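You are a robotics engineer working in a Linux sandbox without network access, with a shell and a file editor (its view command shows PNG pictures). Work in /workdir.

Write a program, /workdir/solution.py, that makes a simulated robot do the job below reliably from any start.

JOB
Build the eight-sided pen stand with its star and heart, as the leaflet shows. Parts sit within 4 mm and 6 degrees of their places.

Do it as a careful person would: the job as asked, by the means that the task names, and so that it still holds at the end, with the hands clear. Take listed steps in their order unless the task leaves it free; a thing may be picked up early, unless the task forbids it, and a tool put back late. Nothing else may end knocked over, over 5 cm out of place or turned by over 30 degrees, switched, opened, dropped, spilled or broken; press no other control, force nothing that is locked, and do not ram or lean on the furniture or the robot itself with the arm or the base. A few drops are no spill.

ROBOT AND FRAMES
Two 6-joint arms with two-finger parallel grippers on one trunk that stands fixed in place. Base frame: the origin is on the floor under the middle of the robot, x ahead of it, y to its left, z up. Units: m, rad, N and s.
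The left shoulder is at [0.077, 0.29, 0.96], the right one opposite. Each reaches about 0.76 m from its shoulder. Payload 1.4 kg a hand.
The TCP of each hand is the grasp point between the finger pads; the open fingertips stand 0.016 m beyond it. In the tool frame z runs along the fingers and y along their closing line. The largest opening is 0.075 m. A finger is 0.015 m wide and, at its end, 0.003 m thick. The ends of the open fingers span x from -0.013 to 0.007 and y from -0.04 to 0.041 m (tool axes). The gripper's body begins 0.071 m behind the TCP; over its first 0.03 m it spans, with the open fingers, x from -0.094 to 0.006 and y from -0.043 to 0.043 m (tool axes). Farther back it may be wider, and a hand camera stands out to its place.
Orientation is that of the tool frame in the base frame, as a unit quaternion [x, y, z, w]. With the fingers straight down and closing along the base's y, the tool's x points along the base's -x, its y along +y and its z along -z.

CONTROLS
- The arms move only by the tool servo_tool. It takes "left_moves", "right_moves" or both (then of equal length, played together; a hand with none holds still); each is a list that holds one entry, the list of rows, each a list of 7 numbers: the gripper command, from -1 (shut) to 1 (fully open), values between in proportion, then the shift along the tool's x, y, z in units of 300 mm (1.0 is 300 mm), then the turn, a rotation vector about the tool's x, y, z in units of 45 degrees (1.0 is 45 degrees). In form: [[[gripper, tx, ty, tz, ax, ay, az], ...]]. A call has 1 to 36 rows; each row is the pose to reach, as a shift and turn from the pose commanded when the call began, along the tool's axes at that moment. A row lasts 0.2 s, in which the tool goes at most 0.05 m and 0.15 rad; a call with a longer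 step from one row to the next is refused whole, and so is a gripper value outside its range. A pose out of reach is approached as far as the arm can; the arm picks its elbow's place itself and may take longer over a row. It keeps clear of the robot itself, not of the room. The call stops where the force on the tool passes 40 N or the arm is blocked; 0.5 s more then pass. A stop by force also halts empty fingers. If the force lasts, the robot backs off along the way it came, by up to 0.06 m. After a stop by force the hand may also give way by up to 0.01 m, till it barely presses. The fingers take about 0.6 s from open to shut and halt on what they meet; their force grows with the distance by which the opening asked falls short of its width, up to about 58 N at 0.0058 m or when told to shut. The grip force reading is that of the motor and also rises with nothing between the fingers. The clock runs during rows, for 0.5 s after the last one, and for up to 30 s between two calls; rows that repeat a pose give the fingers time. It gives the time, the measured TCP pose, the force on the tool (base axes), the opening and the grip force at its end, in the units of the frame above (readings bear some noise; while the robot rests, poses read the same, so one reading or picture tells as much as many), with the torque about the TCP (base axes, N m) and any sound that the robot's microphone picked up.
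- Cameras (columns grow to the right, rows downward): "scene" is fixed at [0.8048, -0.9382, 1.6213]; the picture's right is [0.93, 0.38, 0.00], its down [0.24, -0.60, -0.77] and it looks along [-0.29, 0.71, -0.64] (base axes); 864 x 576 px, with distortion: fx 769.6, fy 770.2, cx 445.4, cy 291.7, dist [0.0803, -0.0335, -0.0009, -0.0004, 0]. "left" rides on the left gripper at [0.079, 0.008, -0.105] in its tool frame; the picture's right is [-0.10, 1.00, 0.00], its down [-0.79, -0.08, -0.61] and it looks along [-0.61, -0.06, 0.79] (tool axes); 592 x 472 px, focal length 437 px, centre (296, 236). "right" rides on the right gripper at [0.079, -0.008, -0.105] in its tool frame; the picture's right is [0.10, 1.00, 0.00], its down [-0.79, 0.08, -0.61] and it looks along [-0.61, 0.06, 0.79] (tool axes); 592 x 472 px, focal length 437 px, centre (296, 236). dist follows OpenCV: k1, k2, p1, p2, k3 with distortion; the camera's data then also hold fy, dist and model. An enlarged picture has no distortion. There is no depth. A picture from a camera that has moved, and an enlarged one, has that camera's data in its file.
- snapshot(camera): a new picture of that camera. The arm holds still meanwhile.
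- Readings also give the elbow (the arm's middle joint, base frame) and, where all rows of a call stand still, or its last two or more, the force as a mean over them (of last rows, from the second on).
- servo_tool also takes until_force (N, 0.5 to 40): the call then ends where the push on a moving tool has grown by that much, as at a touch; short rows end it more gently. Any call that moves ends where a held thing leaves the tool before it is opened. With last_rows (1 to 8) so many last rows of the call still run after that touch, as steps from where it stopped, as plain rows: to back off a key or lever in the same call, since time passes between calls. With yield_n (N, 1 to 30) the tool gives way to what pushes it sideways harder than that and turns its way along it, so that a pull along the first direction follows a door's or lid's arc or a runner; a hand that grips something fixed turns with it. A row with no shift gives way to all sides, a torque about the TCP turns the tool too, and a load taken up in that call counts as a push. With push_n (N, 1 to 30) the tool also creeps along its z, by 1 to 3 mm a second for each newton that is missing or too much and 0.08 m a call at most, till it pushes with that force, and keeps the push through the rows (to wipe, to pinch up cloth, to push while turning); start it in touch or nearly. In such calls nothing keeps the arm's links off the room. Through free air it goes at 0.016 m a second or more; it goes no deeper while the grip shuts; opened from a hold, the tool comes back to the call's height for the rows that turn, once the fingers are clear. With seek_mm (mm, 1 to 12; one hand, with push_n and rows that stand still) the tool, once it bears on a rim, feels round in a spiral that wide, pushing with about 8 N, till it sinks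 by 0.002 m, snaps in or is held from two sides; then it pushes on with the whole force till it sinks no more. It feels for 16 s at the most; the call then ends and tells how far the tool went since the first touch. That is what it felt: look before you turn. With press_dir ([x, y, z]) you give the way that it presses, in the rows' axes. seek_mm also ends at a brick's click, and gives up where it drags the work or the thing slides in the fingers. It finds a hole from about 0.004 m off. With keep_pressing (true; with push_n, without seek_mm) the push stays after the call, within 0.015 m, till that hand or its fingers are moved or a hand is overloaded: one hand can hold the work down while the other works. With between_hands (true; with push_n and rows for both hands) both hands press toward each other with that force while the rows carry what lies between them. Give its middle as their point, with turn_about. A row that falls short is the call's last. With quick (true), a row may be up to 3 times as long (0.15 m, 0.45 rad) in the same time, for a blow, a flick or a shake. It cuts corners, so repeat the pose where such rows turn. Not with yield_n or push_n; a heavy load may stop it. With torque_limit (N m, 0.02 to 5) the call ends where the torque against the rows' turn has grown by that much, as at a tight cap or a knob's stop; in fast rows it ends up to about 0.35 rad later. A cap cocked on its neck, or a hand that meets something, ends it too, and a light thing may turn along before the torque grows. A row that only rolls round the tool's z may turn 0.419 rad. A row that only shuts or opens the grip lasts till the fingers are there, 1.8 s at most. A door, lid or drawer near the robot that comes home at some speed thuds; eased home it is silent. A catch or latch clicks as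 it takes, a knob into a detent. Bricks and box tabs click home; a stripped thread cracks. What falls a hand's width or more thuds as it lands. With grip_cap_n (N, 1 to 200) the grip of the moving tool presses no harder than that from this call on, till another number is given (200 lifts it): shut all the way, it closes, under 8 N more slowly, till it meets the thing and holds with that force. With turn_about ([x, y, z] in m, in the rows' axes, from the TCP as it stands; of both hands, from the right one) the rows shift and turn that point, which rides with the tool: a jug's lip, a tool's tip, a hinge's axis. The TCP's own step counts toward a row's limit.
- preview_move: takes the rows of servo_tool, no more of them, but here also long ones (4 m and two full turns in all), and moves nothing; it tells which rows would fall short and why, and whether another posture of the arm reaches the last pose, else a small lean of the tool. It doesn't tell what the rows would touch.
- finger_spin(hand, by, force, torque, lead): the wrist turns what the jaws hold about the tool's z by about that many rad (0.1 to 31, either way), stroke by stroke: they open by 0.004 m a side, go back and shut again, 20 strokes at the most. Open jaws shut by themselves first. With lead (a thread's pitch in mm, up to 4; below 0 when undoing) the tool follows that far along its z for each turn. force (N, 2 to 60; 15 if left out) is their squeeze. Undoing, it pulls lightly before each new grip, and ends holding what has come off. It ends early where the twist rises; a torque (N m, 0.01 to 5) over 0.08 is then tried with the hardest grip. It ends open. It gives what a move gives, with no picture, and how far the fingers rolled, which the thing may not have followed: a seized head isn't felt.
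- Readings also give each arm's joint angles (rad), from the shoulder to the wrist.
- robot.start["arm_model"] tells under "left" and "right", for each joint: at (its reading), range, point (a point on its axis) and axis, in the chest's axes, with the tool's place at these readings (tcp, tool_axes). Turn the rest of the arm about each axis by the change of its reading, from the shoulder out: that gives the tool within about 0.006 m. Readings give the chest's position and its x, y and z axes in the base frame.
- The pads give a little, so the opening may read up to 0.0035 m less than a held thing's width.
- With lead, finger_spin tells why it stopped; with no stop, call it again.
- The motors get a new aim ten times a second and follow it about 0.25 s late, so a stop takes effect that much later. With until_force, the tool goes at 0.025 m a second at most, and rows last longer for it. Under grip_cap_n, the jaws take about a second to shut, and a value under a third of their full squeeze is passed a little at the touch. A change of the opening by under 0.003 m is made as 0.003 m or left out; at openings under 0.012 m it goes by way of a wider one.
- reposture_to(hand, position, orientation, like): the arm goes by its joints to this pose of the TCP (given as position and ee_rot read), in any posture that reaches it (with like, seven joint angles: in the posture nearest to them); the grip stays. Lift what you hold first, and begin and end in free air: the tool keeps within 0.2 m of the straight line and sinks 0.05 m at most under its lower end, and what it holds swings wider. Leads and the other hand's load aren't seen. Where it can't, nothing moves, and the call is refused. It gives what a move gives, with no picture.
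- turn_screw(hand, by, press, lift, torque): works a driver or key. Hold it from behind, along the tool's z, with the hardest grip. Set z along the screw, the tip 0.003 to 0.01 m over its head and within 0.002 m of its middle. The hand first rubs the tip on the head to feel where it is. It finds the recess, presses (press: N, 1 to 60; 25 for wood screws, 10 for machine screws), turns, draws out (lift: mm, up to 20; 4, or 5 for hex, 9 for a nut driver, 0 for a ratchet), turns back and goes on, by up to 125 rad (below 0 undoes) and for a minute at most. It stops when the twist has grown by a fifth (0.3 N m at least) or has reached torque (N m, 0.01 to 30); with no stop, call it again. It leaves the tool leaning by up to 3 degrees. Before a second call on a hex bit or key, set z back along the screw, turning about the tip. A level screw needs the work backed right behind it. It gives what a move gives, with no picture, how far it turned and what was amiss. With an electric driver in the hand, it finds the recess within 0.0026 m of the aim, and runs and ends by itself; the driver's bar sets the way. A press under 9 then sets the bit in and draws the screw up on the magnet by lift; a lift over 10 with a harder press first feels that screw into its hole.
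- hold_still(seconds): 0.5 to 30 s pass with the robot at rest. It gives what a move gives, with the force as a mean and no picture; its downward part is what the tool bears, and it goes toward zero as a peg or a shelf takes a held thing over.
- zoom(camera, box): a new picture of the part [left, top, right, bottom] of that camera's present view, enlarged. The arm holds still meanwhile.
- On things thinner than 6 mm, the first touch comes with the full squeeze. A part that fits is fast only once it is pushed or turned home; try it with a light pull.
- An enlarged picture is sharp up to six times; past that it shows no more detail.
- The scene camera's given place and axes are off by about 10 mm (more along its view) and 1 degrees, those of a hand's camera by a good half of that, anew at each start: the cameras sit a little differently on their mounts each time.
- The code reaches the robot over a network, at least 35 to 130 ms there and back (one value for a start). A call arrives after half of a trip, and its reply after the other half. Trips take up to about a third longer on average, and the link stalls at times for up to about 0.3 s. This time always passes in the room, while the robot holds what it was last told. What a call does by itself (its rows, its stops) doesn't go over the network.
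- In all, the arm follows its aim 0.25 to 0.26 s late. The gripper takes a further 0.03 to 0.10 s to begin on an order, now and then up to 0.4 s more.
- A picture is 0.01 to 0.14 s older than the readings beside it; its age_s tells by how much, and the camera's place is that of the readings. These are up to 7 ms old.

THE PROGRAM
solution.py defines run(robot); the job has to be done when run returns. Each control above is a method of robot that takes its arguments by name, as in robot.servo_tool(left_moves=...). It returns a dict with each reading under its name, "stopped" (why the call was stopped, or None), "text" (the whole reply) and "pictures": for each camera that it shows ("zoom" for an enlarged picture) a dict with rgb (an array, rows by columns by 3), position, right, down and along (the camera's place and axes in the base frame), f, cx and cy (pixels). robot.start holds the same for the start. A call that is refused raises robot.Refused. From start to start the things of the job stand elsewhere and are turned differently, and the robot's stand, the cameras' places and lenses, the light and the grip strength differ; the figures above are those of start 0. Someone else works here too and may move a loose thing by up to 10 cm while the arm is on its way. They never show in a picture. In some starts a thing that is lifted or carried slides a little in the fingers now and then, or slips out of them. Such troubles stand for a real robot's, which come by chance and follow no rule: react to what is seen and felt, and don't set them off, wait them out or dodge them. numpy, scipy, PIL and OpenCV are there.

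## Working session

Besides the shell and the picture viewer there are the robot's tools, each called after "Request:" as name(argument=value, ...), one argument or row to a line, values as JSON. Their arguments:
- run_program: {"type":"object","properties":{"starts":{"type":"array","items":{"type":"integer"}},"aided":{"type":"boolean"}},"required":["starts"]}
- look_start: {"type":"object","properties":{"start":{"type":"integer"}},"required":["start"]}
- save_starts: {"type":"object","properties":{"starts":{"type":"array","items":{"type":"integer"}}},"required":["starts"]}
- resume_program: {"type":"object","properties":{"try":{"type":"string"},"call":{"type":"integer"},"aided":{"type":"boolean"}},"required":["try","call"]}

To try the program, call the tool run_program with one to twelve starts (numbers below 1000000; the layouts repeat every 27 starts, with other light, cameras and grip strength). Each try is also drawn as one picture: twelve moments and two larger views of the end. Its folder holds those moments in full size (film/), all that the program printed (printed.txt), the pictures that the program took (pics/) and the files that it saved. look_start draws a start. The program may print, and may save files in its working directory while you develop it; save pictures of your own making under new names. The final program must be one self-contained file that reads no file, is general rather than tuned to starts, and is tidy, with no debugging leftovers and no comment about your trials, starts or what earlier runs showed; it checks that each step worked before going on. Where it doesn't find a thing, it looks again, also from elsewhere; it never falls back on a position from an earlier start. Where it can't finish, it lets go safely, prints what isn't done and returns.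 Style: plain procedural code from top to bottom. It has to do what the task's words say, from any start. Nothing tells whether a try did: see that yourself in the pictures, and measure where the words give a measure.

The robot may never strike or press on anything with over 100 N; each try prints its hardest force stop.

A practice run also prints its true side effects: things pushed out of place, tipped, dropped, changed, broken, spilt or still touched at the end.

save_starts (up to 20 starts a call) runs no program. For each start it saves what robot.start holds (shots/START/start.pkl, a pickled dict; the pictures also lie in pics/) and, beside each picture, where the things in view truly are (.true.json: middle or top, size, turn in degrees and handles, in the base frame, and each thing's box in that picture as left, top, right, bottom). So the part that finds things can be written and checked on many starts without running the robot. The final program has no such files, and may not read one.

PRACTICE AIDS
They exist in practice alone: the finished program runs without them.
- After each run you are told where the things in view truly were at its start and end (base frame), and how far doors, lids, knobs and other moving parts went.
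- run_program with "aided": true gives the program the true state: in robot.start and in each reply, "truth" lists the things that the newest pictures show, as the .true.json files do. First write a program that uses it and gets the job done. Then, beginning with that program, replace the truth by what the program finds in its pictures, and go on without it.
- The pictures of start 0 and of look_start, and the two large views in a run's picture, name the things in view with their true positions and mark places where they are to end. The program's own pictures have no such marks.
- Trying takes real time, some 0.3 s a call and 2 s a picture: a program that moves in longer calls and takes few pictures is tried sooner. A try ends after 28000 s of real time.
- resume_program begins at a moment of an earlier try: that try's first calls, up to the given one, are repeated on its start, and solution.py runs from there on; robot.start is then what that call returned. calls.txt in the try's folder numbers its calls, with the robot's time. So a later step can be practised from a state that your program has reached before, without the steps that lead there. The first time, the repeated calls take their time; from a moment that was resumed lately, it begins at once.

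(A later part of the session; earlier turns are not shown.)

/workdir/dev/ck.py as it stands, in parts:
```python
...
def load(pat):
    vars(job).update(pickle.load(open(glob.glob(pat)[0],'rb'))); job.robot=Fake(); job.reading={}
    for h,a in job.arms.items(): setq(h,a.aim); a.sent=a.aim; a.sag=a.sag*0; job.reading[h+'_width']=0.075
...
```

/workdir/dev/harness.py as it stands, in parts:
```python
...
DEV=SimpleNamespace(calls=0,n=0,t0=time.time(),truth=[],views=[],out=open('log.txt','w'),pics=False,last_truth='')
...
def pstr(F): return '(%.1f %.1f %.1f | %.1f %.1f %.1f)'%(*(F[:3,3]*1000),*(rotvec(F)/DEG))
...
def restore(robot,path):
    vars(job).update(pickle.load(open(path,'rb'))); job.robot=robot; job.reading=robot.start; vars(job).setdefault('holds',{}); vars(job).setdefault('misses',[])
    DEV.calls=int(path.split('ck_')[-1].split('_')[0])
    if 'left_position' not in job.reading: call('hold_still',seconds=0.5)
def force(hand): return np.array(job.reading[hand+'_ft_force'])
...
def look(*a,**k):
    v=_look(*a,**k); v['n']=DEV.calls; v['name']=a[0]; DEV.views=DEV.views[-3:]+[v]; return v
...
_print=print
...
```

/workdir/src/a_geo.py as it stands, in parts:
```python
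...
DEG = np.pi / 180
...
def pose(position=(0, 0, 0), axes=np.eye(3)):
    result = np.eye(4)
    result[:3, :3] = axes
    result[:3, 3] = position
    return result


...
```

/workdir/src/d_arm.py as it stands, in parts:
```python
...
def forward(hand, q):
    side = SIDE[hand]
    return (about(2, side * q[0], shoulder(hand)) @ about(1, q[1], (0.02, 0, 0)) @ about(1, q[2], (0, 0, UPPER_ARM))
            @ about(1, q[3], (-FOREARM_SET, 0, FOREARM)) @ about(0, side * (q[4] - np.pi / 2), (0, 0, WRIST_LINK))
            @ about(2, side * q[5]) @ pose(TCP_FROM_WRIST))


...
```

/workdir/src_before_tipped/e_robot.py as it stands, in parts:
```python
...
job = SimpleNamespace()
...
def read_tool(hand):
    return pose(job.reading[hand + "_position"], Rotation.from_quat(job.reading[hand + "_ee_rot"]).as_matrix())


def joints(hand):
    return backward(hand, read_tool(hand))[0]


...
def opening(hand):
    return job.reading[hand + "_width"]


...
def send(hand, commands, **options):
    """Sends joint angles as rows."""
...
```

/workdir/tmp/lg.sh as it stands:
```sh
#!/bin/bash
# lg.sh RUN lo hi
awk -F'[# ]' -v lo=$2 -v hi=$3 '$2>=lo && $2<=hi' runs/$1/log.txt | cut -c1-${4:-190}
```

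View /workdir/tmp/m.png

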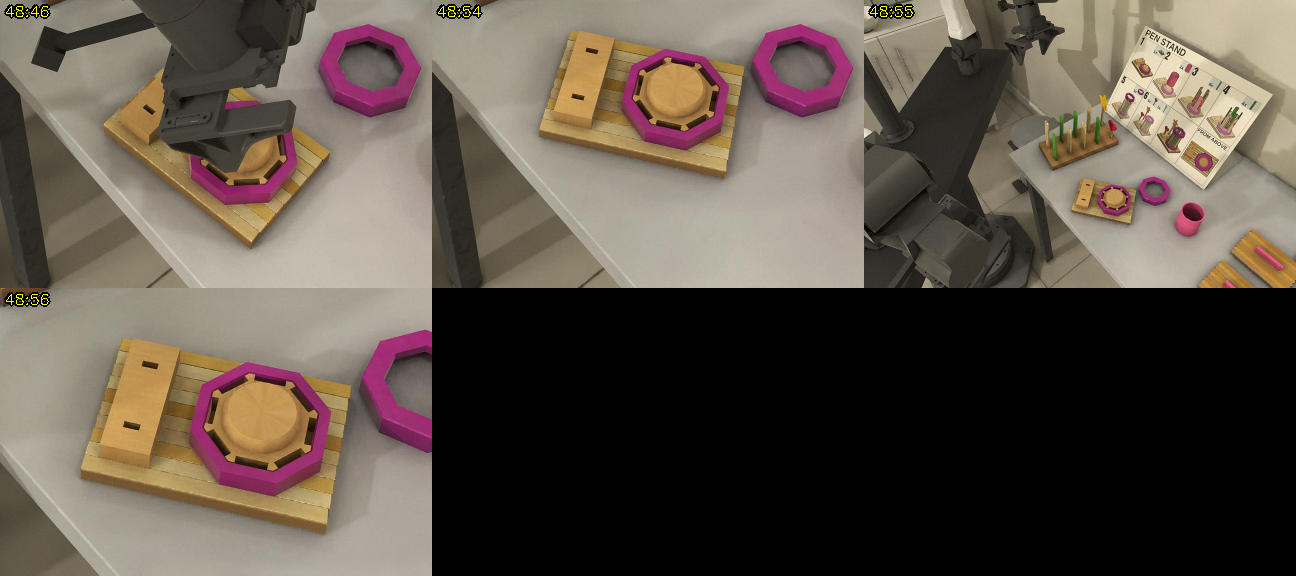

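```bash
cd /workdir && ls runs/049_start48 runs/049_start48/pics | head -60; cat tmp/mm.py; cat src/e_robot.py
```

```text
runs/049_start48:
calls.txt
ck_0_s0.pkl
ck_102_s3.pkl
ck_129_s4.pkl
ck_162_s5.pkl
ck_245_s6.pkl
ck_277_s7.pkl
ck_329_s8.pkl
ck_361_s9.pkl
ck_36_s1.pkl
ck_436_s10.pkl
ck_469_s11.pkl
ck_516_s12.pkl
ck_563_s13.pkl
ck_595_s14.pkl
ck_72_s2.pkl
dump.pkl
film
film.png
log.pkl
log.txt
pics
printed.txt
solution.py
v0054_1_refit.jpg

runs/049_start48/pics:
000_left.json
000_left.png
000_right.json
000_right.png
000_scene.json
000_scene.png
004_zoom.json
004_zoom.png
005_zoom.json
005_zoom.png
007_zoom.json
007_zoom.png
008_zoom.json
008_zoom.png
009_zoom.json
009_zoom.png
010_zoom.json
010_zoom.png
011_zoom.json
011_zoom.png
012_zoom.json
012_zoom.png
013_zoom.json
013_zoom.png
014_zoom.json
014_zoom.png
017_zoom.json
017_zoom.png
019_zoom.json
019_zoom.png
022_zoom.json
022_zoom.png
import sys,cv2,glob
sys.path.insert(0,'dev'); from pics import zooms; from mont import montage
ims=[];labs=[]
for a in sys.argv[3:]:
    d,r=a.split(':'); Z=zooms('runs/'+d); lo,hi=(map(int,r.split('-')) if '-' in r else (int(r),int(r)))
    for c in Z:
        if lo<=c<=hi: ims.append(cv2.imread(Z[c])); labs.append(d[-2:]+':%d'%c)
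montage(ims,int(sys.argv[1]),float(sys.argv[2]),labels=labs)


# ---------------------------------------------------------------- moving the arms

job = SimpleNamespace()
SHAKE = np.array([0.012, 0.03, -0.03, 0.025, 0.012, 0.012])
LAG = np.array([0.0042, 0.017, 0.012, 0.014, 0.0075, 0.005])
FULL_OPENING = 0.075


class Stuck(Exception):
    """A step cannot be finished."""


def call(control, **arguments):
    reply = getattr(job.robot, control)(**arguments)
    if "left_position" in reply:
        job.reading = reply
    return reply


def read_tool(hand):
    return pose(job.reading[hand + "_position"], Rotation.from_quat(job.reading[hand + "_ee_rot"]).as_matrix())


def joints(hand):
    return backward(hand, read_tool(hand))[0]


def tool_at(hand, q):
    return true_tool(hand, q, job.arms[hand].errors)


def tool(hand):
    return tool_at(hand, joints(hand))


def opening(hand):
    return job.reading[hand + "_width"]


def joints_for(hand, frame):
    """The joint readings at which the tool truly has this pose, and the margin (m) by which it is in reach."""
    errors = job.arms[hand].errors
    q, slack = backward(hand, inv(foot_of(errors)) @ frame)
    q = q - errors[:6]
    wrist = carry(frame, -TCP_FROM_WRIST)[:2]
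    off_body = min(np.hypot(*(wrist - shoulder(hand)[:2])) - 0.17, np.hypot(*wrist) - 0.19)
    stretch = backward(hand, forward(hand, q))[1] if q[2] > 0.3 else -0.01
    return q, min(slack, stretch, 0.1 * np.minimum(q - JOINT_LOW, JOINT_HIGH - q).min(), off_body)


def in_reach(hand, frames):
    return all(joints_for(hand, frame)[1] > 6 * MM for frame in frames)


def hand_pose(point, heading, tilt):
    """The TCP at a point; the fingers, leaning by tilt from straight down, point along the heading and close across it."""
    return pose(point) @ turn(z=heading) @ turn(y=-tilt) @ np.diag([-1.0, 1, -1, 1])


def bearing(hand, point):
    return np.arctan2(*(point - shoulder(hand))[1::-1])


def send(hand, commands, **options):
    """Sends joint angles as rows."""
    arm = job.arms[hand]
    while len(commands):
        steps = [inv(forward(hand, arm.sent)) @ forward(hand, q) for q in commands[:36]]
        count = next((k for k, step in enumerate(steps) if np.linalg.norm(rotvec(step)) > 2.6), len(steps))
        rows = [[float(x) for x in (arm.grip, *step[:3, 3] / 0.3, *rotvec(step) / (45 * DEG))] for step in steps[:count]]
        reply = call("servo_tool", **{hand + "_moves": [rows]}, **options)
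        arm.sent, commands = commands[count - 1], commands[count:]
        if reply["stopped"] or "out of reach" in reply["text"]:
            for each in job.arms if reply["stopped"] else [hand]:
                job.arms[each].aim = job.arms[each].sent = joints(each)
            if "left the tool" in reply["text"]:
                arm.load = None
            raise Stuck(f"the {hand} arm was stopped: {reply['stopped'] or 'out of reach'}")


def play(hand, path):
    """Moves along joint angles, each joint led by what its friction holds back."""
    arm = job.arms[hand]
    lead, commands = arm.sent - arm.sag - arm.aim, []
    for q in path:
        lead = np.clip(lead + np.clip(4 * (q - arm.aim), -0.6 * LAG, 0.6 * LAG), -LAG, LAG)
        commands.append(q + lead + arm.sag)
        arm.aim = q
    send(hand, commands)


def eased(count):
    return (1 - np.cos(np.pi * np.arange(1, count + 1) / count)) / 2


def gap_between(first, second):
    return np.linalg.norm((second - first)[:3, 3]), np.linalg.norm(rotvec(inv(first) @ second))


def between(first, second, part):
    return pose(first[:3, 3] + part * (second - first)[:3, 3], first[:3, :3] @ rot(part * rotvec(inv(first) @ second)))


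def paced(hand, curve, pace):
    """Joint angles along a curve (from 0 to 1), eased, with at most pace (m) or 3 * pace (rad) a row."""
    frames = [forward(hand, curve(part)) for part in np.linspace(0, 1, 21)]
    fastest = max(max(far, turned / 3) for far, turned in map(gap_between, frames, frames[1:])) * 20
    return [curve(part) for part in eased(max(2, int(np.ceil(fastest * np.pi / 2 / pace))))]


def straight(hand, start, goal, pace):
    first = tool_at(hand, start)
    return paced(hand, lambda part: joints_for(hand, between(first, goal, part))[0], pace)


def step_through(hand, *goals, pace=0.003):
    """Moves through these poses in short, even steps."""
    start, path = tool_at(hand, job.arms[hand].aim), []
    for goal in goals:
        far, turned = gap_between(start, goal)
        count = max(3, int(np.ceil(max(far, turned / 3) / pace)))
        path += [joints_for(hand, between(start, goal, (k + 1) / count))[0] for k in range(count)]
        start = goal
    play(hand, path)


def nudge(hand, goal):
    """Moves to a nearby pose from where the tool has really got to."""
    job.arms[hand].aim = joints(hand)
    step_through(hand, goal, pace=0.002)


def shaken(q, strength=1.0, count=18):
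    """Commands that wiggle ever less about a posture, so that the joints' friction doesn't hold them off it."""
    return [q + SHAKE * strength * (-1) ** k * (1 - k / count) for k in range(count + 1)]


def settle(hand, goal, within_mm=1.5, tries=2):
    """Brings the tool to a nearby pose in spite of the friction."""
    arm = job.arms[hand]
    wanted = joints_for(hand, goal)[0]
    for _ in range(tries):
        send(hand, [q + arm.sag for q in straight(hand, arm.aim, goal, 0.012) + shaken(wanted)])
        arm.aim = joints(hand)
        far, turned = gap_between(tool(hand), goal)
        arm.sag = np.clip(arm.sag + 0.4 * (wanted - arm.aim), -0.04, 0.04)
        if max(far, 0.1 * turned) < within_mm * MM:
            return


def grip(hand, width, force=200, rows=4):
    """Sets the fingers' opening and the most that they squeeze. Gives the opening that they reach."""
    arm = job.arms[hand]
    arm.grip = float(np.clip(2 * width / FULL_OPENING - 1, -1, 1))
    send(hand, [arm.sent] * rows, grip_cap_n=force)
    return opening(hand)
```

```bash
cd /workdir && grep -n "^4[789]\b\|^50\b" runs/049_start48/calls.txt | cut -c1-600; bash tmp/lg.sh 049_start48 44 52 500; cat src/i_handle.py
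```

```text
47:47 88.8 s servo_tool
48:48 90.4 s servo_tool
49:49 93.7 s servo_tool
50:50 95.5 s servo_tool
#46   refit base True 0.93 (-0.0 0.0 -0.0 | -0.0 0.0 -0.1)
#48   pinch base  tilt 35 off -30 width 0.0475 (1.5 0.2 0.8 | -0.2 0.1 0.1)
#49 STOP stopped in row 14 (right hand): the force on the tool passed its limit at 40 N (the readings are from after the stop); the commanded pose is now the m
#49   slid (-107.1 -100.8 -0.0 | -0.0 0.0 -96.6)
#49 TROUBLE the right arm was stopped: stopped in row 14 (right hand): the force on the tool passed its limit at 40 N (the readings are from after the stop); the commanded pose is now the measured one
#49 REGROUP


# ---------------------------------------------------------------- taking hold, measuring what is held, letting go

PAD = np.array([-4.5, 0, 5.5]) * MM
# For each kind of thing: the opening to come down with, its width between the fingers (mm), and the squeeze (N).
GRIPS = dict(liner=(75, 56, 8), rim=(34, 13.5, 30), plain=(26, 3, 200), green=(26, 3, 200), star=(26, 4, 200), heart=(26, 4, 200))
# For each part that goes into a hole: how high it is gripped, half its foot's width (mm), its lean on entering
# (degrees, forward and sideways), and the opening to let go with (mm).
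STICKS = dict(plain=(108, 9.75, 5, 4.5, 14), green=(108, 9.75, 5, 4.5, 14),
              star=(112, 4.75, -10, 2, 26), heart=(66, 4.75, -10, 2, 22))


def pad_pose(point, heading, tilt):
    """As hand_pose, with the middle of the finger pads at the point."""
    return hand_pose(point, heading, tilt) @ pose(-PAD)


def load_pose(hand):
    return tool(hand) @ job.arms[hand].hold


def tool_for(hand, frame):
    """The tool pose that gives the load this pose."""
    return frame @ inv(job.arms[hand].hold)


def facing(hand, name, hold, spot):
    """The spot, turned as far as the thing's symmetry allows so that the hand points away from its shoulder."""
    period = PERIOD[job.kinds[name]]
    return spot @ turn(z=period * round(wrap(bearing(hand, spot[:3, 3]) - heading_of(spot @ inv(hold))) / period))


def upright(name):
    return about(2, yaw_of(job.poses[name]), job.poses[name][:3, 3])


def as_taken(name, grasp):
    """The pose that a thing takes when the fingers close on it: upright, and the rim with a wall flat between them."""
    pad = pose(carry(grasp, PAD))
    skew = wrap(heading_of(grasp) - yaw_of(job.poses[name]), 45 * DEG) if name == "rim" else 0
    return pad @ turn(z=skew) @ inv(pad) @ upright(name)


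def wobble():
    """Poses of the rim, from the level of the staves' tops, that draw in the staves that lean out.

    Its low side goes round, coming down outside each stave and rising again farther in.
    """
    return [shift(6 * MM * np.cos(angle), 6 * MM * np.sin(angle)) @ turn(-7 * DEG * np.sin(low), 7 * DEG * np.cos(low))
            for angle in np.arange(0, 570, 15) * DEG for low in [max(angle - 90 * DEG, 0)]]


def grasps_on(hand, name):
    """Tool poses in which to take a part, the best first."""
    kind, frame = job.kinds[name], upright(name)
    way = bearing(hand, frame[:3, 3])
    if kind == "liner":
        return [pad_pose(carry(frame, (0, 0, 0.056 + 0.0003 * (tilt - 45))), way + swing * DEG, tilt * DEG)
                for tilt in range(45, 71, 5) for swing in (0, 20, -20, 40, -40)]
    if kind == "rim":
        frame = frame @ turn(z=45 * DEG * round(wrap(way - yaw_of(frame)) / (45 * DEG)))
        flats = [frame @ turn(z=swing * DEG) for swing in (0, 45, -45)]
        ways = [(2.3, 0, tilt) for tilt in (45, 50, 55)] + [(-4, skew, 57) for skew in (0, 20, -20)]
        return [pad_pose(carry(flat, np.array([along, side * 33.3, 20]) * MM), yaw_of(flat) + skew * DEG, tilt * DEG)
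                for along, skew, tilt in ways for flat in flats for side in (1, -1)]
    return [pad_pose(carry(frame, np.array([3, 0, STICKS[kind][0]]) * MM), yaw_of(frame), tilt * DEG) for tilt in range(35, 71, 5)]


def choose_grasp(hand, name, spot):
    """The grasp that is best clear and in reach both where the part is and where it is to go; None if there is none."""
    kind = job.kinds[name]
    width, lean = GRIPS[kind][0] * MM, STICKS[kind][2] * DEG if kind in STICKS else 0
    best, best_merit = None, 0
    for grasp in grasps_on(hand, name):
        hold = inv(grasp) @ as_taken(name, grasp)
        place = facing(hand, name, hold, spot)
        stops = [place, lifted(place, 0.02), lifted(place, 0.035) @ turn(y=lean)]
        swayed = [lifted(place, 0.011) @ sway for sway in wobble()[6:30:3] if name == "rim" and spot[2, 3] > TABLE + 0.1]
        poses = [grasp, lifted(grasp, 0.03)] + [stop @ inv(hold) for stop in stops]
        slack = min(joints_for(hand, frame)[1] for frame in poses + [stop @ inv(hold) for stop in swayed])
        gap = min(clearances(hand, poses[:2], width, [name]).min(),
                  clearances(hand, poses[2:], width, [name] + (group_of("base") if name in STAVES else [])).min())
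        merit = min(slack, 0.012 if name == "rim" else 0.02) + 2 * min(gap, 0.006)
        if slack > 6 * MM and gap > 2 * MM and merit > best_merit + 1 * MM:
            best, best_merit = grasp, merit
    return best


def misses_like(grasp):
    """How many grasps like this one have missed since the last one that held."""
    return sum(np.hypot(*np.divide(gap_between(grasp, missed), (0.02, 15 * DEG))) < 1 for missed in job.misses)


def pinch(hand, name, grasp, wide, width, force):
    """Comes down on a grasp with the fingers so wide, and shuts them; they have to stop at about this width."""
    support = job.stands_in.get(name, name)
    grip(hand, wide)
    travel(hand, raised(hand, grasp, 0.045, 0.03 if name == "liner" else 0.0))
    settle(hand, lifted(grasp, 0.026))
    before = job.poses[support]
    if not refit(support, 0.02) or gap_between(before, job.poses[support])[0] > 5 * MM:
        raise Stuck(f"the {job.kinds[support]} is not where it was")
    step_through(hand, grasp, pace=0.004)
    if gap_between(tool(hand), grasp)[0] > 3.5 * MM:
        nudge(hand, grasp)
    job.misses.append(grasp)
    if abs(grip(hand, 0, force, 4 if force > 10 else 8) - width) > max(2 * MM, 0.2 * width):
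        raise Stuck(f"the {hand} hand missed the {job.kinds[name]} part")
    job.misses.clear()


def pick(hand, names, spot):
    """Lifts one of these parts, held so that it can be put at the spot."""
    arm = job.arms[hand]
    if arm.load:
        return
    locate(job.stands_in.get(names[0], names[0]))
    for name in names:
        grasp = choose_grasp(hand, name, spot)
        if grasp is not None:
            break
    else:
        raise Stuck(f"the {hand} hand cannot reach the {job.kinds[names[0]]} part")
    wide, width, force = GRIPS[job.kinds[name]]
    job.holds[name] = inv(grasp) @ as_taken(name, grasp)
    pinch(hand, name, grasp, wide * MM, width * MM, force)
    off_centre = (inv(grasp) @ tool(hand))[1, 3]
    arm.load, arm.hold = name, shift(y=off_centre) @ inv(tool(hand)) @ as_taken(name, grasp)
    job.stands_in.pop(name, None)
    step_through(hand, lifted(grasp, 0.02), raised(hand, grasp, 0.04, 0), pace=0.006)


def stand_views(cameras, points, doubt, others):
    """Views of the base and these points, each matched to the base. The scene camera tells if the base has moved."""
    views = []
    for camera in cameras:
        base = things_of(["base"])
        ring = carry(job.poses["base"], np.c_[circle(0.055, 8), np.full(8, 0.02)])
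        view = look(camera, np.vstack([ring, points]), doubt + 6 * MM)
        if camera == "scene":
            motion, share = fit([view], base, others, reaches_for(2.5 * doubt), LEVEL)
            if share < 0.4:
                raise Stuck("the base is not where it was")
            displace(group_of("base"), motion)
        else:
            share = aim_camera(view, base, others, 8 * MM)
        if share >= 0.4:
            views.append(view)
    return views


def measure(hand, name, frame, doubt, spread, pivot):
    """Matches a part near a pose at the base, through the scene camera and that of the other hand. Gives its pose, or None."""
    part = [(job.kinds[name], frame)]
    views = stand_views(["scene", other_hand(hand)], points_of(part), doubt, things_of(standing("base", name)) + part)
    motion, share = best_fit(views, part, things_of(standing(name)), doubt, spread, pivot)
    return motion @ frame if share > 0.45 else None


def measure_load(hand, doubt, needed=True):
    """Measures how the hand holds its load. Gives whether the load was to be seen."""
    arm = job.arms[hand]
    spread = [doubt] * 3 + [doubt / 0.5, doubt / 0.06, doubt / 0.5]
    seen = measure(hand, arm.load, load_pose(hand), doubt, spread, tool(hand) @ pose(PAD))
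    if seen is not None:
        arm.hold = inv(tool(hand)) @ seen
    elif needed:
        raise Stuck(f"the {job.kinds[arm.load]} part is not where the {hand} hand should hold it")
    return seen is not None


def let_go(hand, width, place):
    """Opens the fingers, rises, and notes the load's place."""
    arm = job.arms[hand]
    here = tool(hand)
    job.poses[arm.load], arm.load = place, None
    grip(hand, width)
    step_through(hand, lifted(here, 0.02), raised(hand, here, 0.05, 0), pace=0.006)
```

```bash
cd /workdir && cat dev/build.py; ls dev; cat dev/harness.py 2>/dev/null | head -120; cat tmp/mv.py
```

```text
# build.py [dev [FROM_CHECKPOINT|-] [UPTO] [extra files]]
import sys,glob
parts=[open(f).read() for f in sorted(glob.glob('/workdir/src/[a-y]_*.py'))]
a=sys.argv[1:]
if a:
    src=None
    if len(a)>1 and a[1]!='-':
        run,step=a[1].split(':'); src=glob.glob("/workdir/runs/%s*/ck_*_s%s.pkl"%(run,step))[0]; print(src)
    parts+=['\nFROM=%r\nUPTO=%s\n'%(src,a[2] if len(a)>2 else 99),open('/workdir/dev/harness.py').read()]+[open(f).read() for f in a[3:]]
open('/workdir/solution.py','w').write(''.join(parts))
compile(''.join(parts),'solution.py','exec')
base0.py
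build.py
ck.py
dry.py
ed.py
errs.py
geo1.py
geo2.py
geo3.py
harness.py
kin.py
kp.py
lib.py
mont.py
pics.py
replay.py
shares.py
sum.py
t1.py
taps.py
z1.py
zc.py


# ======== dev harness
import pickle, time, sys, traceback
np.set_printoptions(precision=1,suppress=True,linewidth=200)
DEV=SimpleNamespace(calls=0,n=0,t0=time.time(),truth=[],views=[],out=open('log.txt','w'),pics=False,last_truth='')
def say(*a):
    print('#%d'%DEV.calls,*a,file=DEV.out,flush=True)
def shout(*a): say(*a); print('#%d'%DEV.calls,*a)
_call=call
def call(control,**a):
    r=_call(control,**a); DEV.calls+=1; DEV.last=r
    if r.get('truth'):
        t=r['truth']; t=t.get('things',t) if isinstance(t,dict) else t
        DEV.truth=t
    if r.get('stopped'): shout('STOP',r['stopped'][:150])
    elif 'out of reach' in r.get('text',''): shout('OUT OF REACH')
    for line in r.get('text','').split('\n'):
        if 'sound' in line or 'hear' in line.split(':')[0]: say('SOUND',line[:150])
    return r
def pstr(F): return '(%.1f %.1f %.1f | %.1f %.1f %.1f)'%(*(F[:3,3]*1000),*(rotvec(F)/DEG))
def overlay(view,things,others=[],reach=2):
    im=np.clip(view['rgb'][...,::-1]*170,0,255).astype(np.uint8)
    if not things: return im
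    o=outline_of(view,things,others)
    if len(o[0])==0: return im
    f,w=find_edges(view,o,reach)
    for u,ww in zip(project(view,o[0]),w):
        cv2.circle(im,tuple((u*16).astype(int)),14,(0,255,0) if ww>0.1 else (255,0,0),-1,cv2.LINE_AA,4)
    return im
def show(tag,view,things=[],others=[]):
    DEV.n+=1; cv2.imwrite('v%04d_%d_%s.jpg'%(DEV.calls,DEV.n,tag),overlay(view,things,others))
def checkpoint(tag):
    d={k:v for k,v in vars(job).items() if k not in('robot','reading')}
    pickle.dump(d,open('ck_%d_%s.pkl'%(DEV.calls,tag),'wb'))
def restore(robot,path):
    vars(job).update(pickle.load(open(path,'rb'))); job.robot=robot; job.reading=robot.start; vars(job).setdefault('holds',{}); vars(job).setdefault('misses',[])
    DEV.calls=int(path.split('ck_')[-1].split('_')[0])
    if 'left_position' not in job.reading: call('hold_still',seconds=0.5)
def force(hand): return np.array(job.reading[hand+'_ft_force'])
def around(name,before=None,after=None):
    f=globals()[name]
    def g(*a,**k):
        b=before(*a,**k) if before else None
        try: r=f(*a,**k)
        except Stuck:
            if after: after('STUCK',b,*a,**k)
            raise
        if after: after(r,b,*a,**k)
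        return r
    globals()[name]=g
_look=look
def look(*a,**k):
    v=_look(*a,**k); v['n']=DEV.calls; v['name']=a[0]; DEV.views=DEV.views[-3:]+[v]; return v
_fit=fit
def fit(*a,**k):
    r=_fit(*a,**k); DEV.shares=getattr(DEV,'shares',[])[-3:]+[r[1]]; return r
_best_fit=best_fit; DEV.dump=[]
NAMES=dict(plain='plain stave',green='green stave',star='card star',heart='card heart',liner='card liner',rim='eight-sided rim')
def true_error(kind,F):
    base=[t for t in DEV.truth if t['name']=='pen stand base']; same=[t for t in DEV.truth if t['name']==NAMES[kind]]
    if not base or not same: return None
    B=pose(base[0]['centre'])@turn(z=base[0]['yaw']*DEG)@shift(0.026,0,-base[0]['size'][2]/2)
    mid=carry(F,(0,0,np.ptp(points_of([(kind,np.eye(4))],1)[:,2])/2))
    return min((carry(job.poses['base']@inv(B),t['centre']) for t in same),key=lambda p:np.linalg.norm(p-mid)),mid
def best_fit(*a,**k):
    keep=DEV.shares[-2:]; first=_fit(a[0],a[1],a[2],reaches_for(2.5*a[3]),a[4],a[5]); r=_best_fit(*a,**k); DEV.shares=keep+[r[1]]
    kind,F=a[1][0]; e=true_error(kind,r[0]@F); DEV.err=(F[:3,:3].T@(e[1]-e[0])/MM) if e else None
    DEV.dump.append(dict(n=DEV.calls,step=DEV.step,views=[(v['n'],v['name'],v['camera'].copy()) for v in a[0]],args=a[1:],true=e and e[0],result=r))
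    if r[1]!=first[1]: say('    restart %.2f -> %.2f'%(first[1],r[1]),pstr(inv(first[0]@F)@r[0]@F))
    return r
def _ml(r,b,hand,doubt,**k):
    r={True:'',False:'HIDDEN'}.get(r,r)
    a=job.arms[hand]; T=tool(hand)
    say('  measure',r or '',np.array(DEV.shares[-3:])*100,'change',pstr(inv(T@b[0])@load_pose(hand)),'err',DEV.err,'at',pstr(inv(target(hand,getattr(DEV,'seat',np.eye(4))))@load_pose(hand)))
    if DEV.pics or r:
        for v in DEV.views[-2:]: show('m',v,[(job.kinds[a.load],load_pose(hand))]+things_of(['base']),things_of(standing('base')))
around('measure_load',lambda hand,doubt,**k:(job.arms[hand].hold.copy(),job.poses['base'].copy()),_ml)
def _me(r,b,hand,name,frame,doubt,*a):
    if name==job.arms[hand].load and job.arms[hand].grip==-1: return
    say('  confirm',name,np.array(DEV.shares[-3:])*100,pstr(inv(frame)@r) if isinstance(r,np.ndarray) else r,'err',DEV.err)
    if not isinstance(r,np.ndarray) or DEV.shares[-1]<0.5:
        for v in DEV.views[-2:]: show('c',v,[(job.kinds[name],r if isinstance(r,np.ndarray) else frame)],things_of(standing(name)))
around('measure',None,_me)
def _rf(r,b,name,*a):
    say('  refit',name,r,'%.2f'%DEV.shares[-1],pstr(inv(b)@job.poses[name]))
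    if not r or DEV.shares[-1]<0.6: show('refit',DEV.views[-1],things_of(group_of(name)),things_of(standing(*group_of(name))))
around('refit',lambda name,*a:job.poses[name].copy(),_rf)
around('find',None,lambda r,b,name,*a:say('  find',name,r))
around('pinch',None,lambda r,b,hand,name,grasp,*a:say('  pinch',name,r or '','tilt %.0f off %.0f'%(np.arccos(-grasp[2,2])/DEG,wrap(heading_of(grasp)-bearing(hand,grasp[:3,3]))/DEG),'width',opening(hand),pstr(inv(grasp)@tool(hand))))
around('insert',lambda m,o:setattr(DEV,'seat',m))
around('lower_onto',lambda m,o:setattr(DEV,'seat',m))
around('offset_from',None,lambda r,b,hand,seat:say('    offset',r,'F',force(hand)))
around('set_aside',lambda n,p:say('ASIDE',n))
around('slide_base',lambda c,p:say('SLIDE',c[0],len(p)),lambda r,b,c,p:say('  slid',pstr(inv(p[-1])@job.poses['base'])))
around('sight',None,lambda r,b,*a:say('  sight',r,'%.2f'%DEV.shares[-1]))
around('stave_outside',None,lambda r,b,*a:say('  outside',r))
def _ff(r,b,name):
    F=job.poses[name]; same=[t for t in DEV.truth if t['name']==NAMES[job.kinds[name]]]; mid=carry(F,(0,0,middle_of(job.kinds[name])))
    t=min(same,key=lambda t:np.linalg.norm(t['centre']-mid)) if same else None
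    say('  fallen',name,r,mid*1000,F[:3,2]*100,'up %.2f'%F[2,1],t and (t['centre'],t['yaw'],t['tilt']))
    if r:
        for v in DEV.views[-3:]: show('f',v,things_of([name]),things_of(standing(name)))
around('find_fallen',None,_ff)
around('take_by_edges',None,lambda r,b,hand,name,grasp,hold,wide:say('  edges',hand,r or '','tilt %.0f'%(np.arccos(-grasp[2,2])/DEG),'width',opening(hand),pstr(inv(hold))))
around('lay_down',None,lambda r,b,hand:say('  laid',hand,r or ''))
around('pass_over',None,lambda r,b,name,R,L:say('  passed',r or '',opening('left'),joints_for('right',R),joints_for('left',L)))
around('regroup',lambda:say('REGROUP'))
_print=print
def print(*a,**k):
    if a and a[0]=='Trouble:': 
        say('TROUBLE',*a[1:]); same=str(a[1])==getattr(DEV,'trouble','') or 'forced' in str(a[1]); DEV.trouble=str(a[1]); a=('#%d'%DEV.calls,)+a
        if same: return
    _print(*a,**k)
DEV.log=[]
def _sd(r,b,hand,c,**o):
    a=job.arms[hand]; DEV.log.append(dict(n=DEV.calls,hand=hand,by=[f.name for f in traceback.extract_stack()][-7:-2],aim=a.aim.copy(),sag=a.sag.copy(),sent=a.sent.copy(),q=joints(hand),q0=b,path=np.array(c),F=force(hand),load=a.load))
around('send',lambda hand,c,**o:joints(hand),_sd)
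def tell_truth():
    T=DEV.truth
exec(open('dev/lib.py').read())
np.set_printoptions(precision=1)
for e in pickle.load(open('runs/%s/log.pkl'%sys.argv[1],'rb')):
    if int(sys.argv[2])<=e['n']<=int(sys.argv[3]): print(e['n'],e['by'][-3:],len(e['path']),'cmd',forward(e['hand'],e['path'][-1])[:3,3]*1000,'is',forward(e['hand'],e['q'])[:3,3]*1000,'F',e['F'])
```

```bash
cd /workdir && cat > tmp/exp49.py <<'E'

def run(robot):
    restore(robot, '/workdir/runs/049_start48/ck_36_s1.pkl')
    L={e['n']:e for e in pickle.load(open('/workdir/runs/049_start48/log.pkl','rb'))}
    a=job.arms['right']; a.sent=L[48]['sent']; a.grip=-1
    P=L[49]['path']
    for k in range(0,22,2):
        try: send('right',list(P[k:k+2]))
        except Stuck as e: _print(e); break
        c=forward('right',P[k+1]); r=read_tool('right')
        _print(k,pstr(c)[:22],'diff',pstr(pose(r[:3,3]-c[:3,3],r[:3,:3]@c[:3,:3].T)),'F',force('right'),np.array(job.reading['right_torque'])*100,opening('right'),joints('right')/DEG)
        if k>=8:
            v=look('scene',r[None,:3,3],0.12)
            b=[t for t in DEV.truth if 'base' in t['name']]
            if b: _print('   base',b[0]['centre'],b[0]['yaw'],b[0].get('tilt'))
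E
python3 dev/build.py dev - 99 tmp/exp49.py; sed -n 120,200p dev/harness.py
```

```text
    T=DEV.truth
    base=[t for t in T if t['name']=='pen stand base']
    if not base: return
    B=pose(base[0]['centre'])@turn(z=base[0]['yaw']*DEG)@shift(0.026,0,-base[0]['size'][2]/2)
    out=[]
    for t in T:
        p=carry(inv(B),t['centre'])*1000
        if t is not base[0] and np.hypot(*p[:2])<90: out.append('%s r%.0f a%.0f z%.0f t%d'%(t['name'].split()[0][:2]+t['name'].split()[-1][:2],np.hypot(*p[:2]),np.arctan2(p[1],p[0])/DEG,(t['foot_top_z'][0]-TABLE)*1000,t['tilt']))
    DEV.last_truth=', '.join(out); say('TRUTH',DEV.last_truth)
def verdict():
    if not DEV.truth: return ''
    bad=[]; items=[x for x in DEV.last_truth.split(", ") if x]
    for it in items:
        n,r,a,z,t=it.split(); r,a,z,t=(float(x[1:]) for x in (r,a,z,t)); p=r*np.array([np.cos(a*DEG),np.sin(a*DEG)])
        want,zz={'cali':((0,0),30),'eiri':((0,0),117),'cast':((-78,24),14),'cahe':((-78,-24),14)}.get(n,(None,14))
        if want is None: b=round((a-45*(n=='grst'))/90)*90+45*(n=='grst'); want=31.5*np.array([np.cos(b*DEG),np.sin(b*DEG)])
        if np.linalg.norm(p-want)>2.5 or abs(z-zz)>1 or t>2: bad.append(it)
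    return '%d parts; off: %s'%(len(items),bad)
def run(robot):
    first=0
    if FROM: restore(robot,FROM); first=int(FROM.split('_')[-1][1:-4])
    else: begin(robot)
    for number in range(first,min(UPTO,len(STEPS))):
        aim,step,arguments=STEPS[number]
        DEV.step=number; checkpoint('s%d'%number); say('=====',number,aim,'%.0fs'%(time.time()-DEV.t0))
        try:
            if not attempt(step,arguments): shout('GAVE UP',aim); break
        except Exception: shout('CRASH',traceback.format_exc()[-300:]); break
        if DEV.truth: tell_truth()
    else: checkpoint('s%d'%(number+1))
    attempt(finish,()); look('scene',points_of(things_of(group_of('base'))),0.03) if 'base' in job.poses else 0; tell_truth()
    shout('FINAL',verdict())
    pickle.dump(DEV.dump,open('dump.pkl','wb')); pickle.dump(DEV.log,open('log.pkl','wb')); shout('end %.0fs'%(time.time()-DEV.t0))
```

Request:
resume_program(
  try="049_start48",
  call=48,
  aided=true,
)

```text
start 48: the program ran to its end; ended at 95 s after 4 calls; force stops 0; side effects: ps base is still touched; picture: runs/050_start48/film.png
truly, at the start (base frame, m): pen stand base middle [0.538, -0.135, 0.76], turned -36.0 degrees; card liner middle [0.746, -0.149, 0.776], turned -54.0 degrees; eight-sided rim middle [0.668, -0.051, 0.749], turned -113.0 degrees; card star middle [0.51, 0.18, 0.814], turned -57.0 degrees; card heart middle [0.541, 0.129, 0.784], turned -57.0 degrees; plain stave middle [0.353, 0.075, 0.803], turned -57.0 degrees; green stave middle [0.392, 0.1, 0.803], turned -57.0 degrees; plain stave middle [0.421, 0.055, 0.803], turned -57.0 degrees; green stave middle [0.383, 0.029, 0.803], turned -57.0 degrees; plain stave middle [0.46, 0.08, 0.803], turned -57.0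 degrees; green stave middle [0.43, 0.125, 0.803], turned -57.0 degrees; plain stave middle [0.469, 0.15, 0.803], turned -57.0 degrees; green stave middle [0.498, 0.105, 0.803], turned -57.0 degrees; stave holder middle [0.443, 0.101, 0.75], turned -57.0 degrees; pen stand leaflet middle [0.728, 0.185, 0.873], turned -46.0 degrees
truly, at the end (base frame, m): pen stand base middle [0.536, -0.117, 0.76], turned -23.0 degrees; card liner middle [0.746, -0.149, 0.776], turned -54.0 degrees; eight-sided rim middle [0.668, -0.051, 0.749], turned -113.0 degrees; card star middle [0.51, 0.18, 0.814], turned -57.0 degrees; card heart middle [0.541, 0.129, 0.784], turned -57.0 degrees; plain stave middle [0.353, 0.075, 0.803], turned -57.0 degrees; green stave middle [0.392, 0.1, 0.803], turned -57.0 degrees; plain stave middle [0.421, 0.055, 0.803], turned -57.0 degrees; green stave middle [0.383, 0.029, 0.803], turned -57.0 degrees; plain stave middle [0.46, 0.08, 0.803], turned -57.0 degrees; green stave middle [0.43, 0.125, 0.803], turned -57.0 degrees; plain stave middle [0.469, 0.15, 0.803], turned -57.0 degrees; green stave middle [0.498, 0.105, 0.803], turned -57.0 degrees; stave holder middle [0.443, 0.101, 0.75], turned -57.0 degrees; pen stand leaflet middle [0.728, 0.185, 0.873], turned -46.0 degrees; roof half middle [0.831, -0.314, 0.755], turned -135.0 degrees
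0 (548.4 -150.0 780.7 |  diff (2.0 -1.6 0.1 | 0.0 -0.3 -1.4) F [ 2.4  0.  -0.8] [  6.   6. -12.] 0.0475 [ 19.4  47.4  86.9  16.8 104.   23.8]
2 (547.4 -135.1 782.7 |  diff (4.2 -10.6 -2.3 | -0.5 -0.5 -2.5) F [ 3.  -0.7 -0.8] [12.  7. -7.] 0.0475 [ 19.6  47.3  87.6  14.9 102.   20. ]
4 (546.0 -123.9 780.9 |  diff (2.5 -7.8 -0.6 | -0.4 -0.3 -1.7) F [-0.6 -0.8  2.6] [-25.  -6. -13.] 0.0475 [20.7 47.4 87.5 14.4 99.2 15.8]
#40 STOP stopped in row 2 (right hand): the held thing left the tool; the commanded pose is now the measured one
the right arm was stopped: stopped in row 2 (right hand): the held thing left the tool; the commanded pose is now the measured one
```

```bash
cd /workdir && ls runs/050_start48 runs/050_start48/film runs/050_start48/pics && cat runs/050_start48/printed.txt && cat runs/050_start48/calls.txt | tail -5
```

```text
runs/050_start48:
calls.txt
film
film.png
log.txt
printed.txt
solution.py

runs/050_start48/film:
00_0s.png
01_7s.png
02_24s.png
03_37s.png
04_43s.png
05_49s.png
06_57s.png
07_63s.png
08_69s.png
09_87s.png
10_92s.png
11_95s.pngls: cannot access 'runs/050_start48/pics': No such file or directory
```

View /workdir/runs/050_start48/film.png

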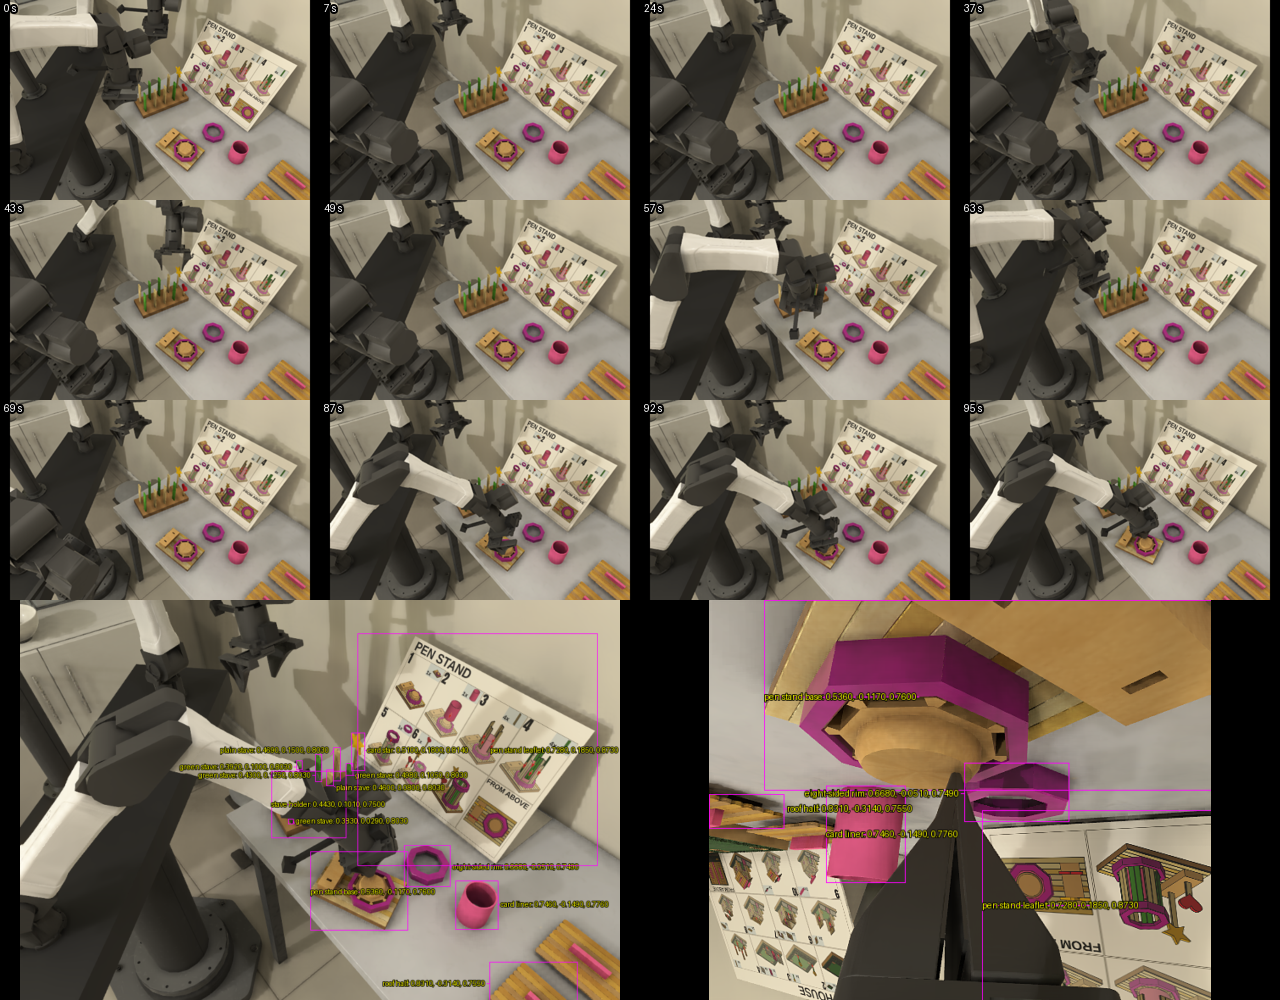

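```bash
cd /workdir && cat src/b_shapes.py | sed -n 1,101p; grep -h -A2 "pinch base" runs/04[0389]_start*/log.txt | grep -v "^--" | cut -c1-130 | awk '/pinch base/{p=$0; getline a; print p" >> "substr(a,1,70)}' | awk '{print}' | sort -k5,5n | awk '{c[$0]++} END{for(k in c) print k}' | sort -k5,5n | wc -l
```

```text
# ---------------------------------------------------------------- shapes of the parts (outlines in mm)

OTHER, DARK, MAGENTA, PINK, RED, WOOD, PALE, YELLOW, GREEN, STRIPED, EITHER = range(11)
SHOWS_AS = np.eye(11, dtype=np.float32)
SHOWS_AS[STRIPED, [WOOD, PALE, YELLOW]] = SHOWS_AS[EITHER, [PALE, GREEN]] = 1
SHOWS_AS[WOOD, PALE] = SHOWS_AS[PALE, WOOD] = 0.4
SHOWS_AS[MAGENTA, PINK] = 0.6
SHOWS_AS[PINK, MAGENTA] = SHOWS_AS[PINK, RED] = 0.2
STANDING = turn(x=90 * DEG)
ON_SIDE = shift(36 * MM, 0, 28 * MM) @ turn(y=-90 * DEG)


def prism(outline, low, high, colour, frame=np.eye(4)):
    """A convex solid: its bounding planes, and points along its edges with their directions."""
    outline = np.asarray(outline, float) * MM
    low, high = low * MM, high * MM
    sides = np.roll(outline, -1, 0) - outline
    normals = unit(sides[:, ::-1] * [1, -1])
    normals *= np.sign(((outline - outline.mean(0)) * normals).sum())
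    planes = np.r_[np.c_[normals, np.zeros(len(outline)), -(normals * outline).sum(1)],
                   [[0, 0, 1, -high], [0, 0, -1, low]]]
    edges = [(np.r_[corner, z], np.r_[side, 0]) for corner, side in zip(outline, sides) for z in (low, high)]
    edges += [(np.r_[corner, low], (high - low) * UP) for corner in outline]
    points, ways = [], []
    for start, way in edges:
        count = max(1, round(np.linalg.norm(way) / (2.5 * MM)))
        points += [start + way * (k + 0.5) / count for k in range(count)]
        ways += [way] * count
    points = carry(frame, points)
    middle = (points.min(0) + points.max(0)) / 2
    return dict(planes=planes @ inv(frame), points=points, ways=unit(np.array(ways)) @ frame[:3, :3].T,
                middle=middle, radius=np.linalg.norm(points - middle, axis=1).max() + 2 * MM, colour=colour)


def box(x0, x1, y0, y1):
    return [(x0, y0), (x1, y0), (x1, y1), (x0, y1)]


def circle(radius, count=32, centre=(0, 0)):
    angles = (np.arange(count) + 0.5) * 2 * np.pi / count
    return np.c_[np.cos(angles), np.sin(angles)] * radius + centre


def octagon_wall(inner, outer, low, high, colour):
    slope = np.tan(22.5 * DEG)
    side = [(inner, -inner * slope), (outer, -outer * slope), (outer, outer * slope), (inner, inner * slope)]
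    return [prism(side, low, high, colour, turn(z=k * 45 * DEG)) for k in range(8)]


def base_shape():
    """The origin lies on the table, under the middle of the ring; the block lies toward -x."""
    post = [(29.3, 10.15), (34.8, 10.15), (34.8, 14.41), (31.78, 17.43), (27.9, 13.54)]
    return ([prism(box(-104, 52, -52, 52), 0, 13.6, STRIPED), prism(box(-94, -62, -42, 42), 13.6, 29.6, WOOD),
             prism(circle(29.3 / np.cos(22.5 * DEG), 8), 13.6, 29.6, WOOD),
             prism(circle(24.5, 16), 29.6, 37.8, WOOD), prism(circle(21.7, 16), 37.8, 41.4, WOOD)]
            + [prism(post, 13.6, 29.6, WOOD, turn(z=k * 45 * DEG)) for k in range(8)]
            + octagon_wall(34.8, 42, 13.6, 29.6, MAGENTA))


def stave_shape(colour, width=19.5, thick=4, length=114):
    """The origin is the middle of the foot; the faces look along y."""
    radius = width / 4
    angles = np.linspace(0, np.pi, 6)
    stick = np.r_[[(-radius, 0), (radius, 0)], np.c_[np.cos(angles), np.sin(angles)] * radius + (0, length - radius)]
    return [prism(stick + (side * radius, 0), -thick / 2, thick / 2, colour, STANDING) for side in (-1, 1)]


def star_shape():
    tips = [26.8 * np.array([np.sin(a), np.cos(a)]) for a in np.arange(5) * 72 * DEG]
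    dips = [11.5 * np.array([np.sin(a), np.cos(a)]) for a in (np.arange(5) * 72 + 36) * DEG]
    return [prism(box(-4.75, 4.75, 0, 105), -1, 1, PALE, STANDING)] + [
        prism(np.array([(0, 0), dips[k - 1], tips[k], dips[k]]) + (0, 110.2), -2.5, 2.5, YELLOW, STANDING)
        for k in range(5)]


def heart_shape():
    lobe = np.array([(0, 42), (13, 54), (18.5, 62), (19.5, 68), (17, 74.5), (10, 77), (3.5, 74.5), (0, 69)])
    return [prism(box(-4.75, 4.75, 0, 55), -1, 1, PALE, STANDING)] + [
        prism(lobe * (side, 1), -2.5, 2.5, RED, STANDING) for side in (-1, 1)]


SHAPES = dict(base=base_shape(), holder=[prism(box(-52, 52, -112, 112), 0, 20, WOOD)],
              liner=[prism(circle(28.05, 40), 0, 72, PINK)], tipped=[prism(circle(28.05, 40), 0, 72, PINK, ON_SIDE)],
              rim=octagon_wall(26.5, 36, 11, 17.6, MAGENTA) + octagon_wall(36, 40, 0, 17.5, MAGENTA),
              plain=stave_shape(PALE), green=stave_shape(GREEN), stave=stave_shape(EITHER),
              star=star_shape(), heart=heart_shape())

TABLE = 0.74
HOLDER_SLOTS = [(x, y) for x in (27, -27) for y in (-92, -46, 0, 46)]
SLOUCH = turn(x=-2.7 * DEG)


def in_holder(x, y):
    return shift(x * MM, (y + 0.3) * MM, 6 * MM) @ SLOUCH


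def full_holder(frame):
    return ([("holder", frame), ("star", frame @ in_holder(-30, 96)), ("heart", frame @ in_holder(30, 96))]
            + [("stave", frame @ in_holder(*slot)) for slot in HOLDER_SLOTS])
67
```

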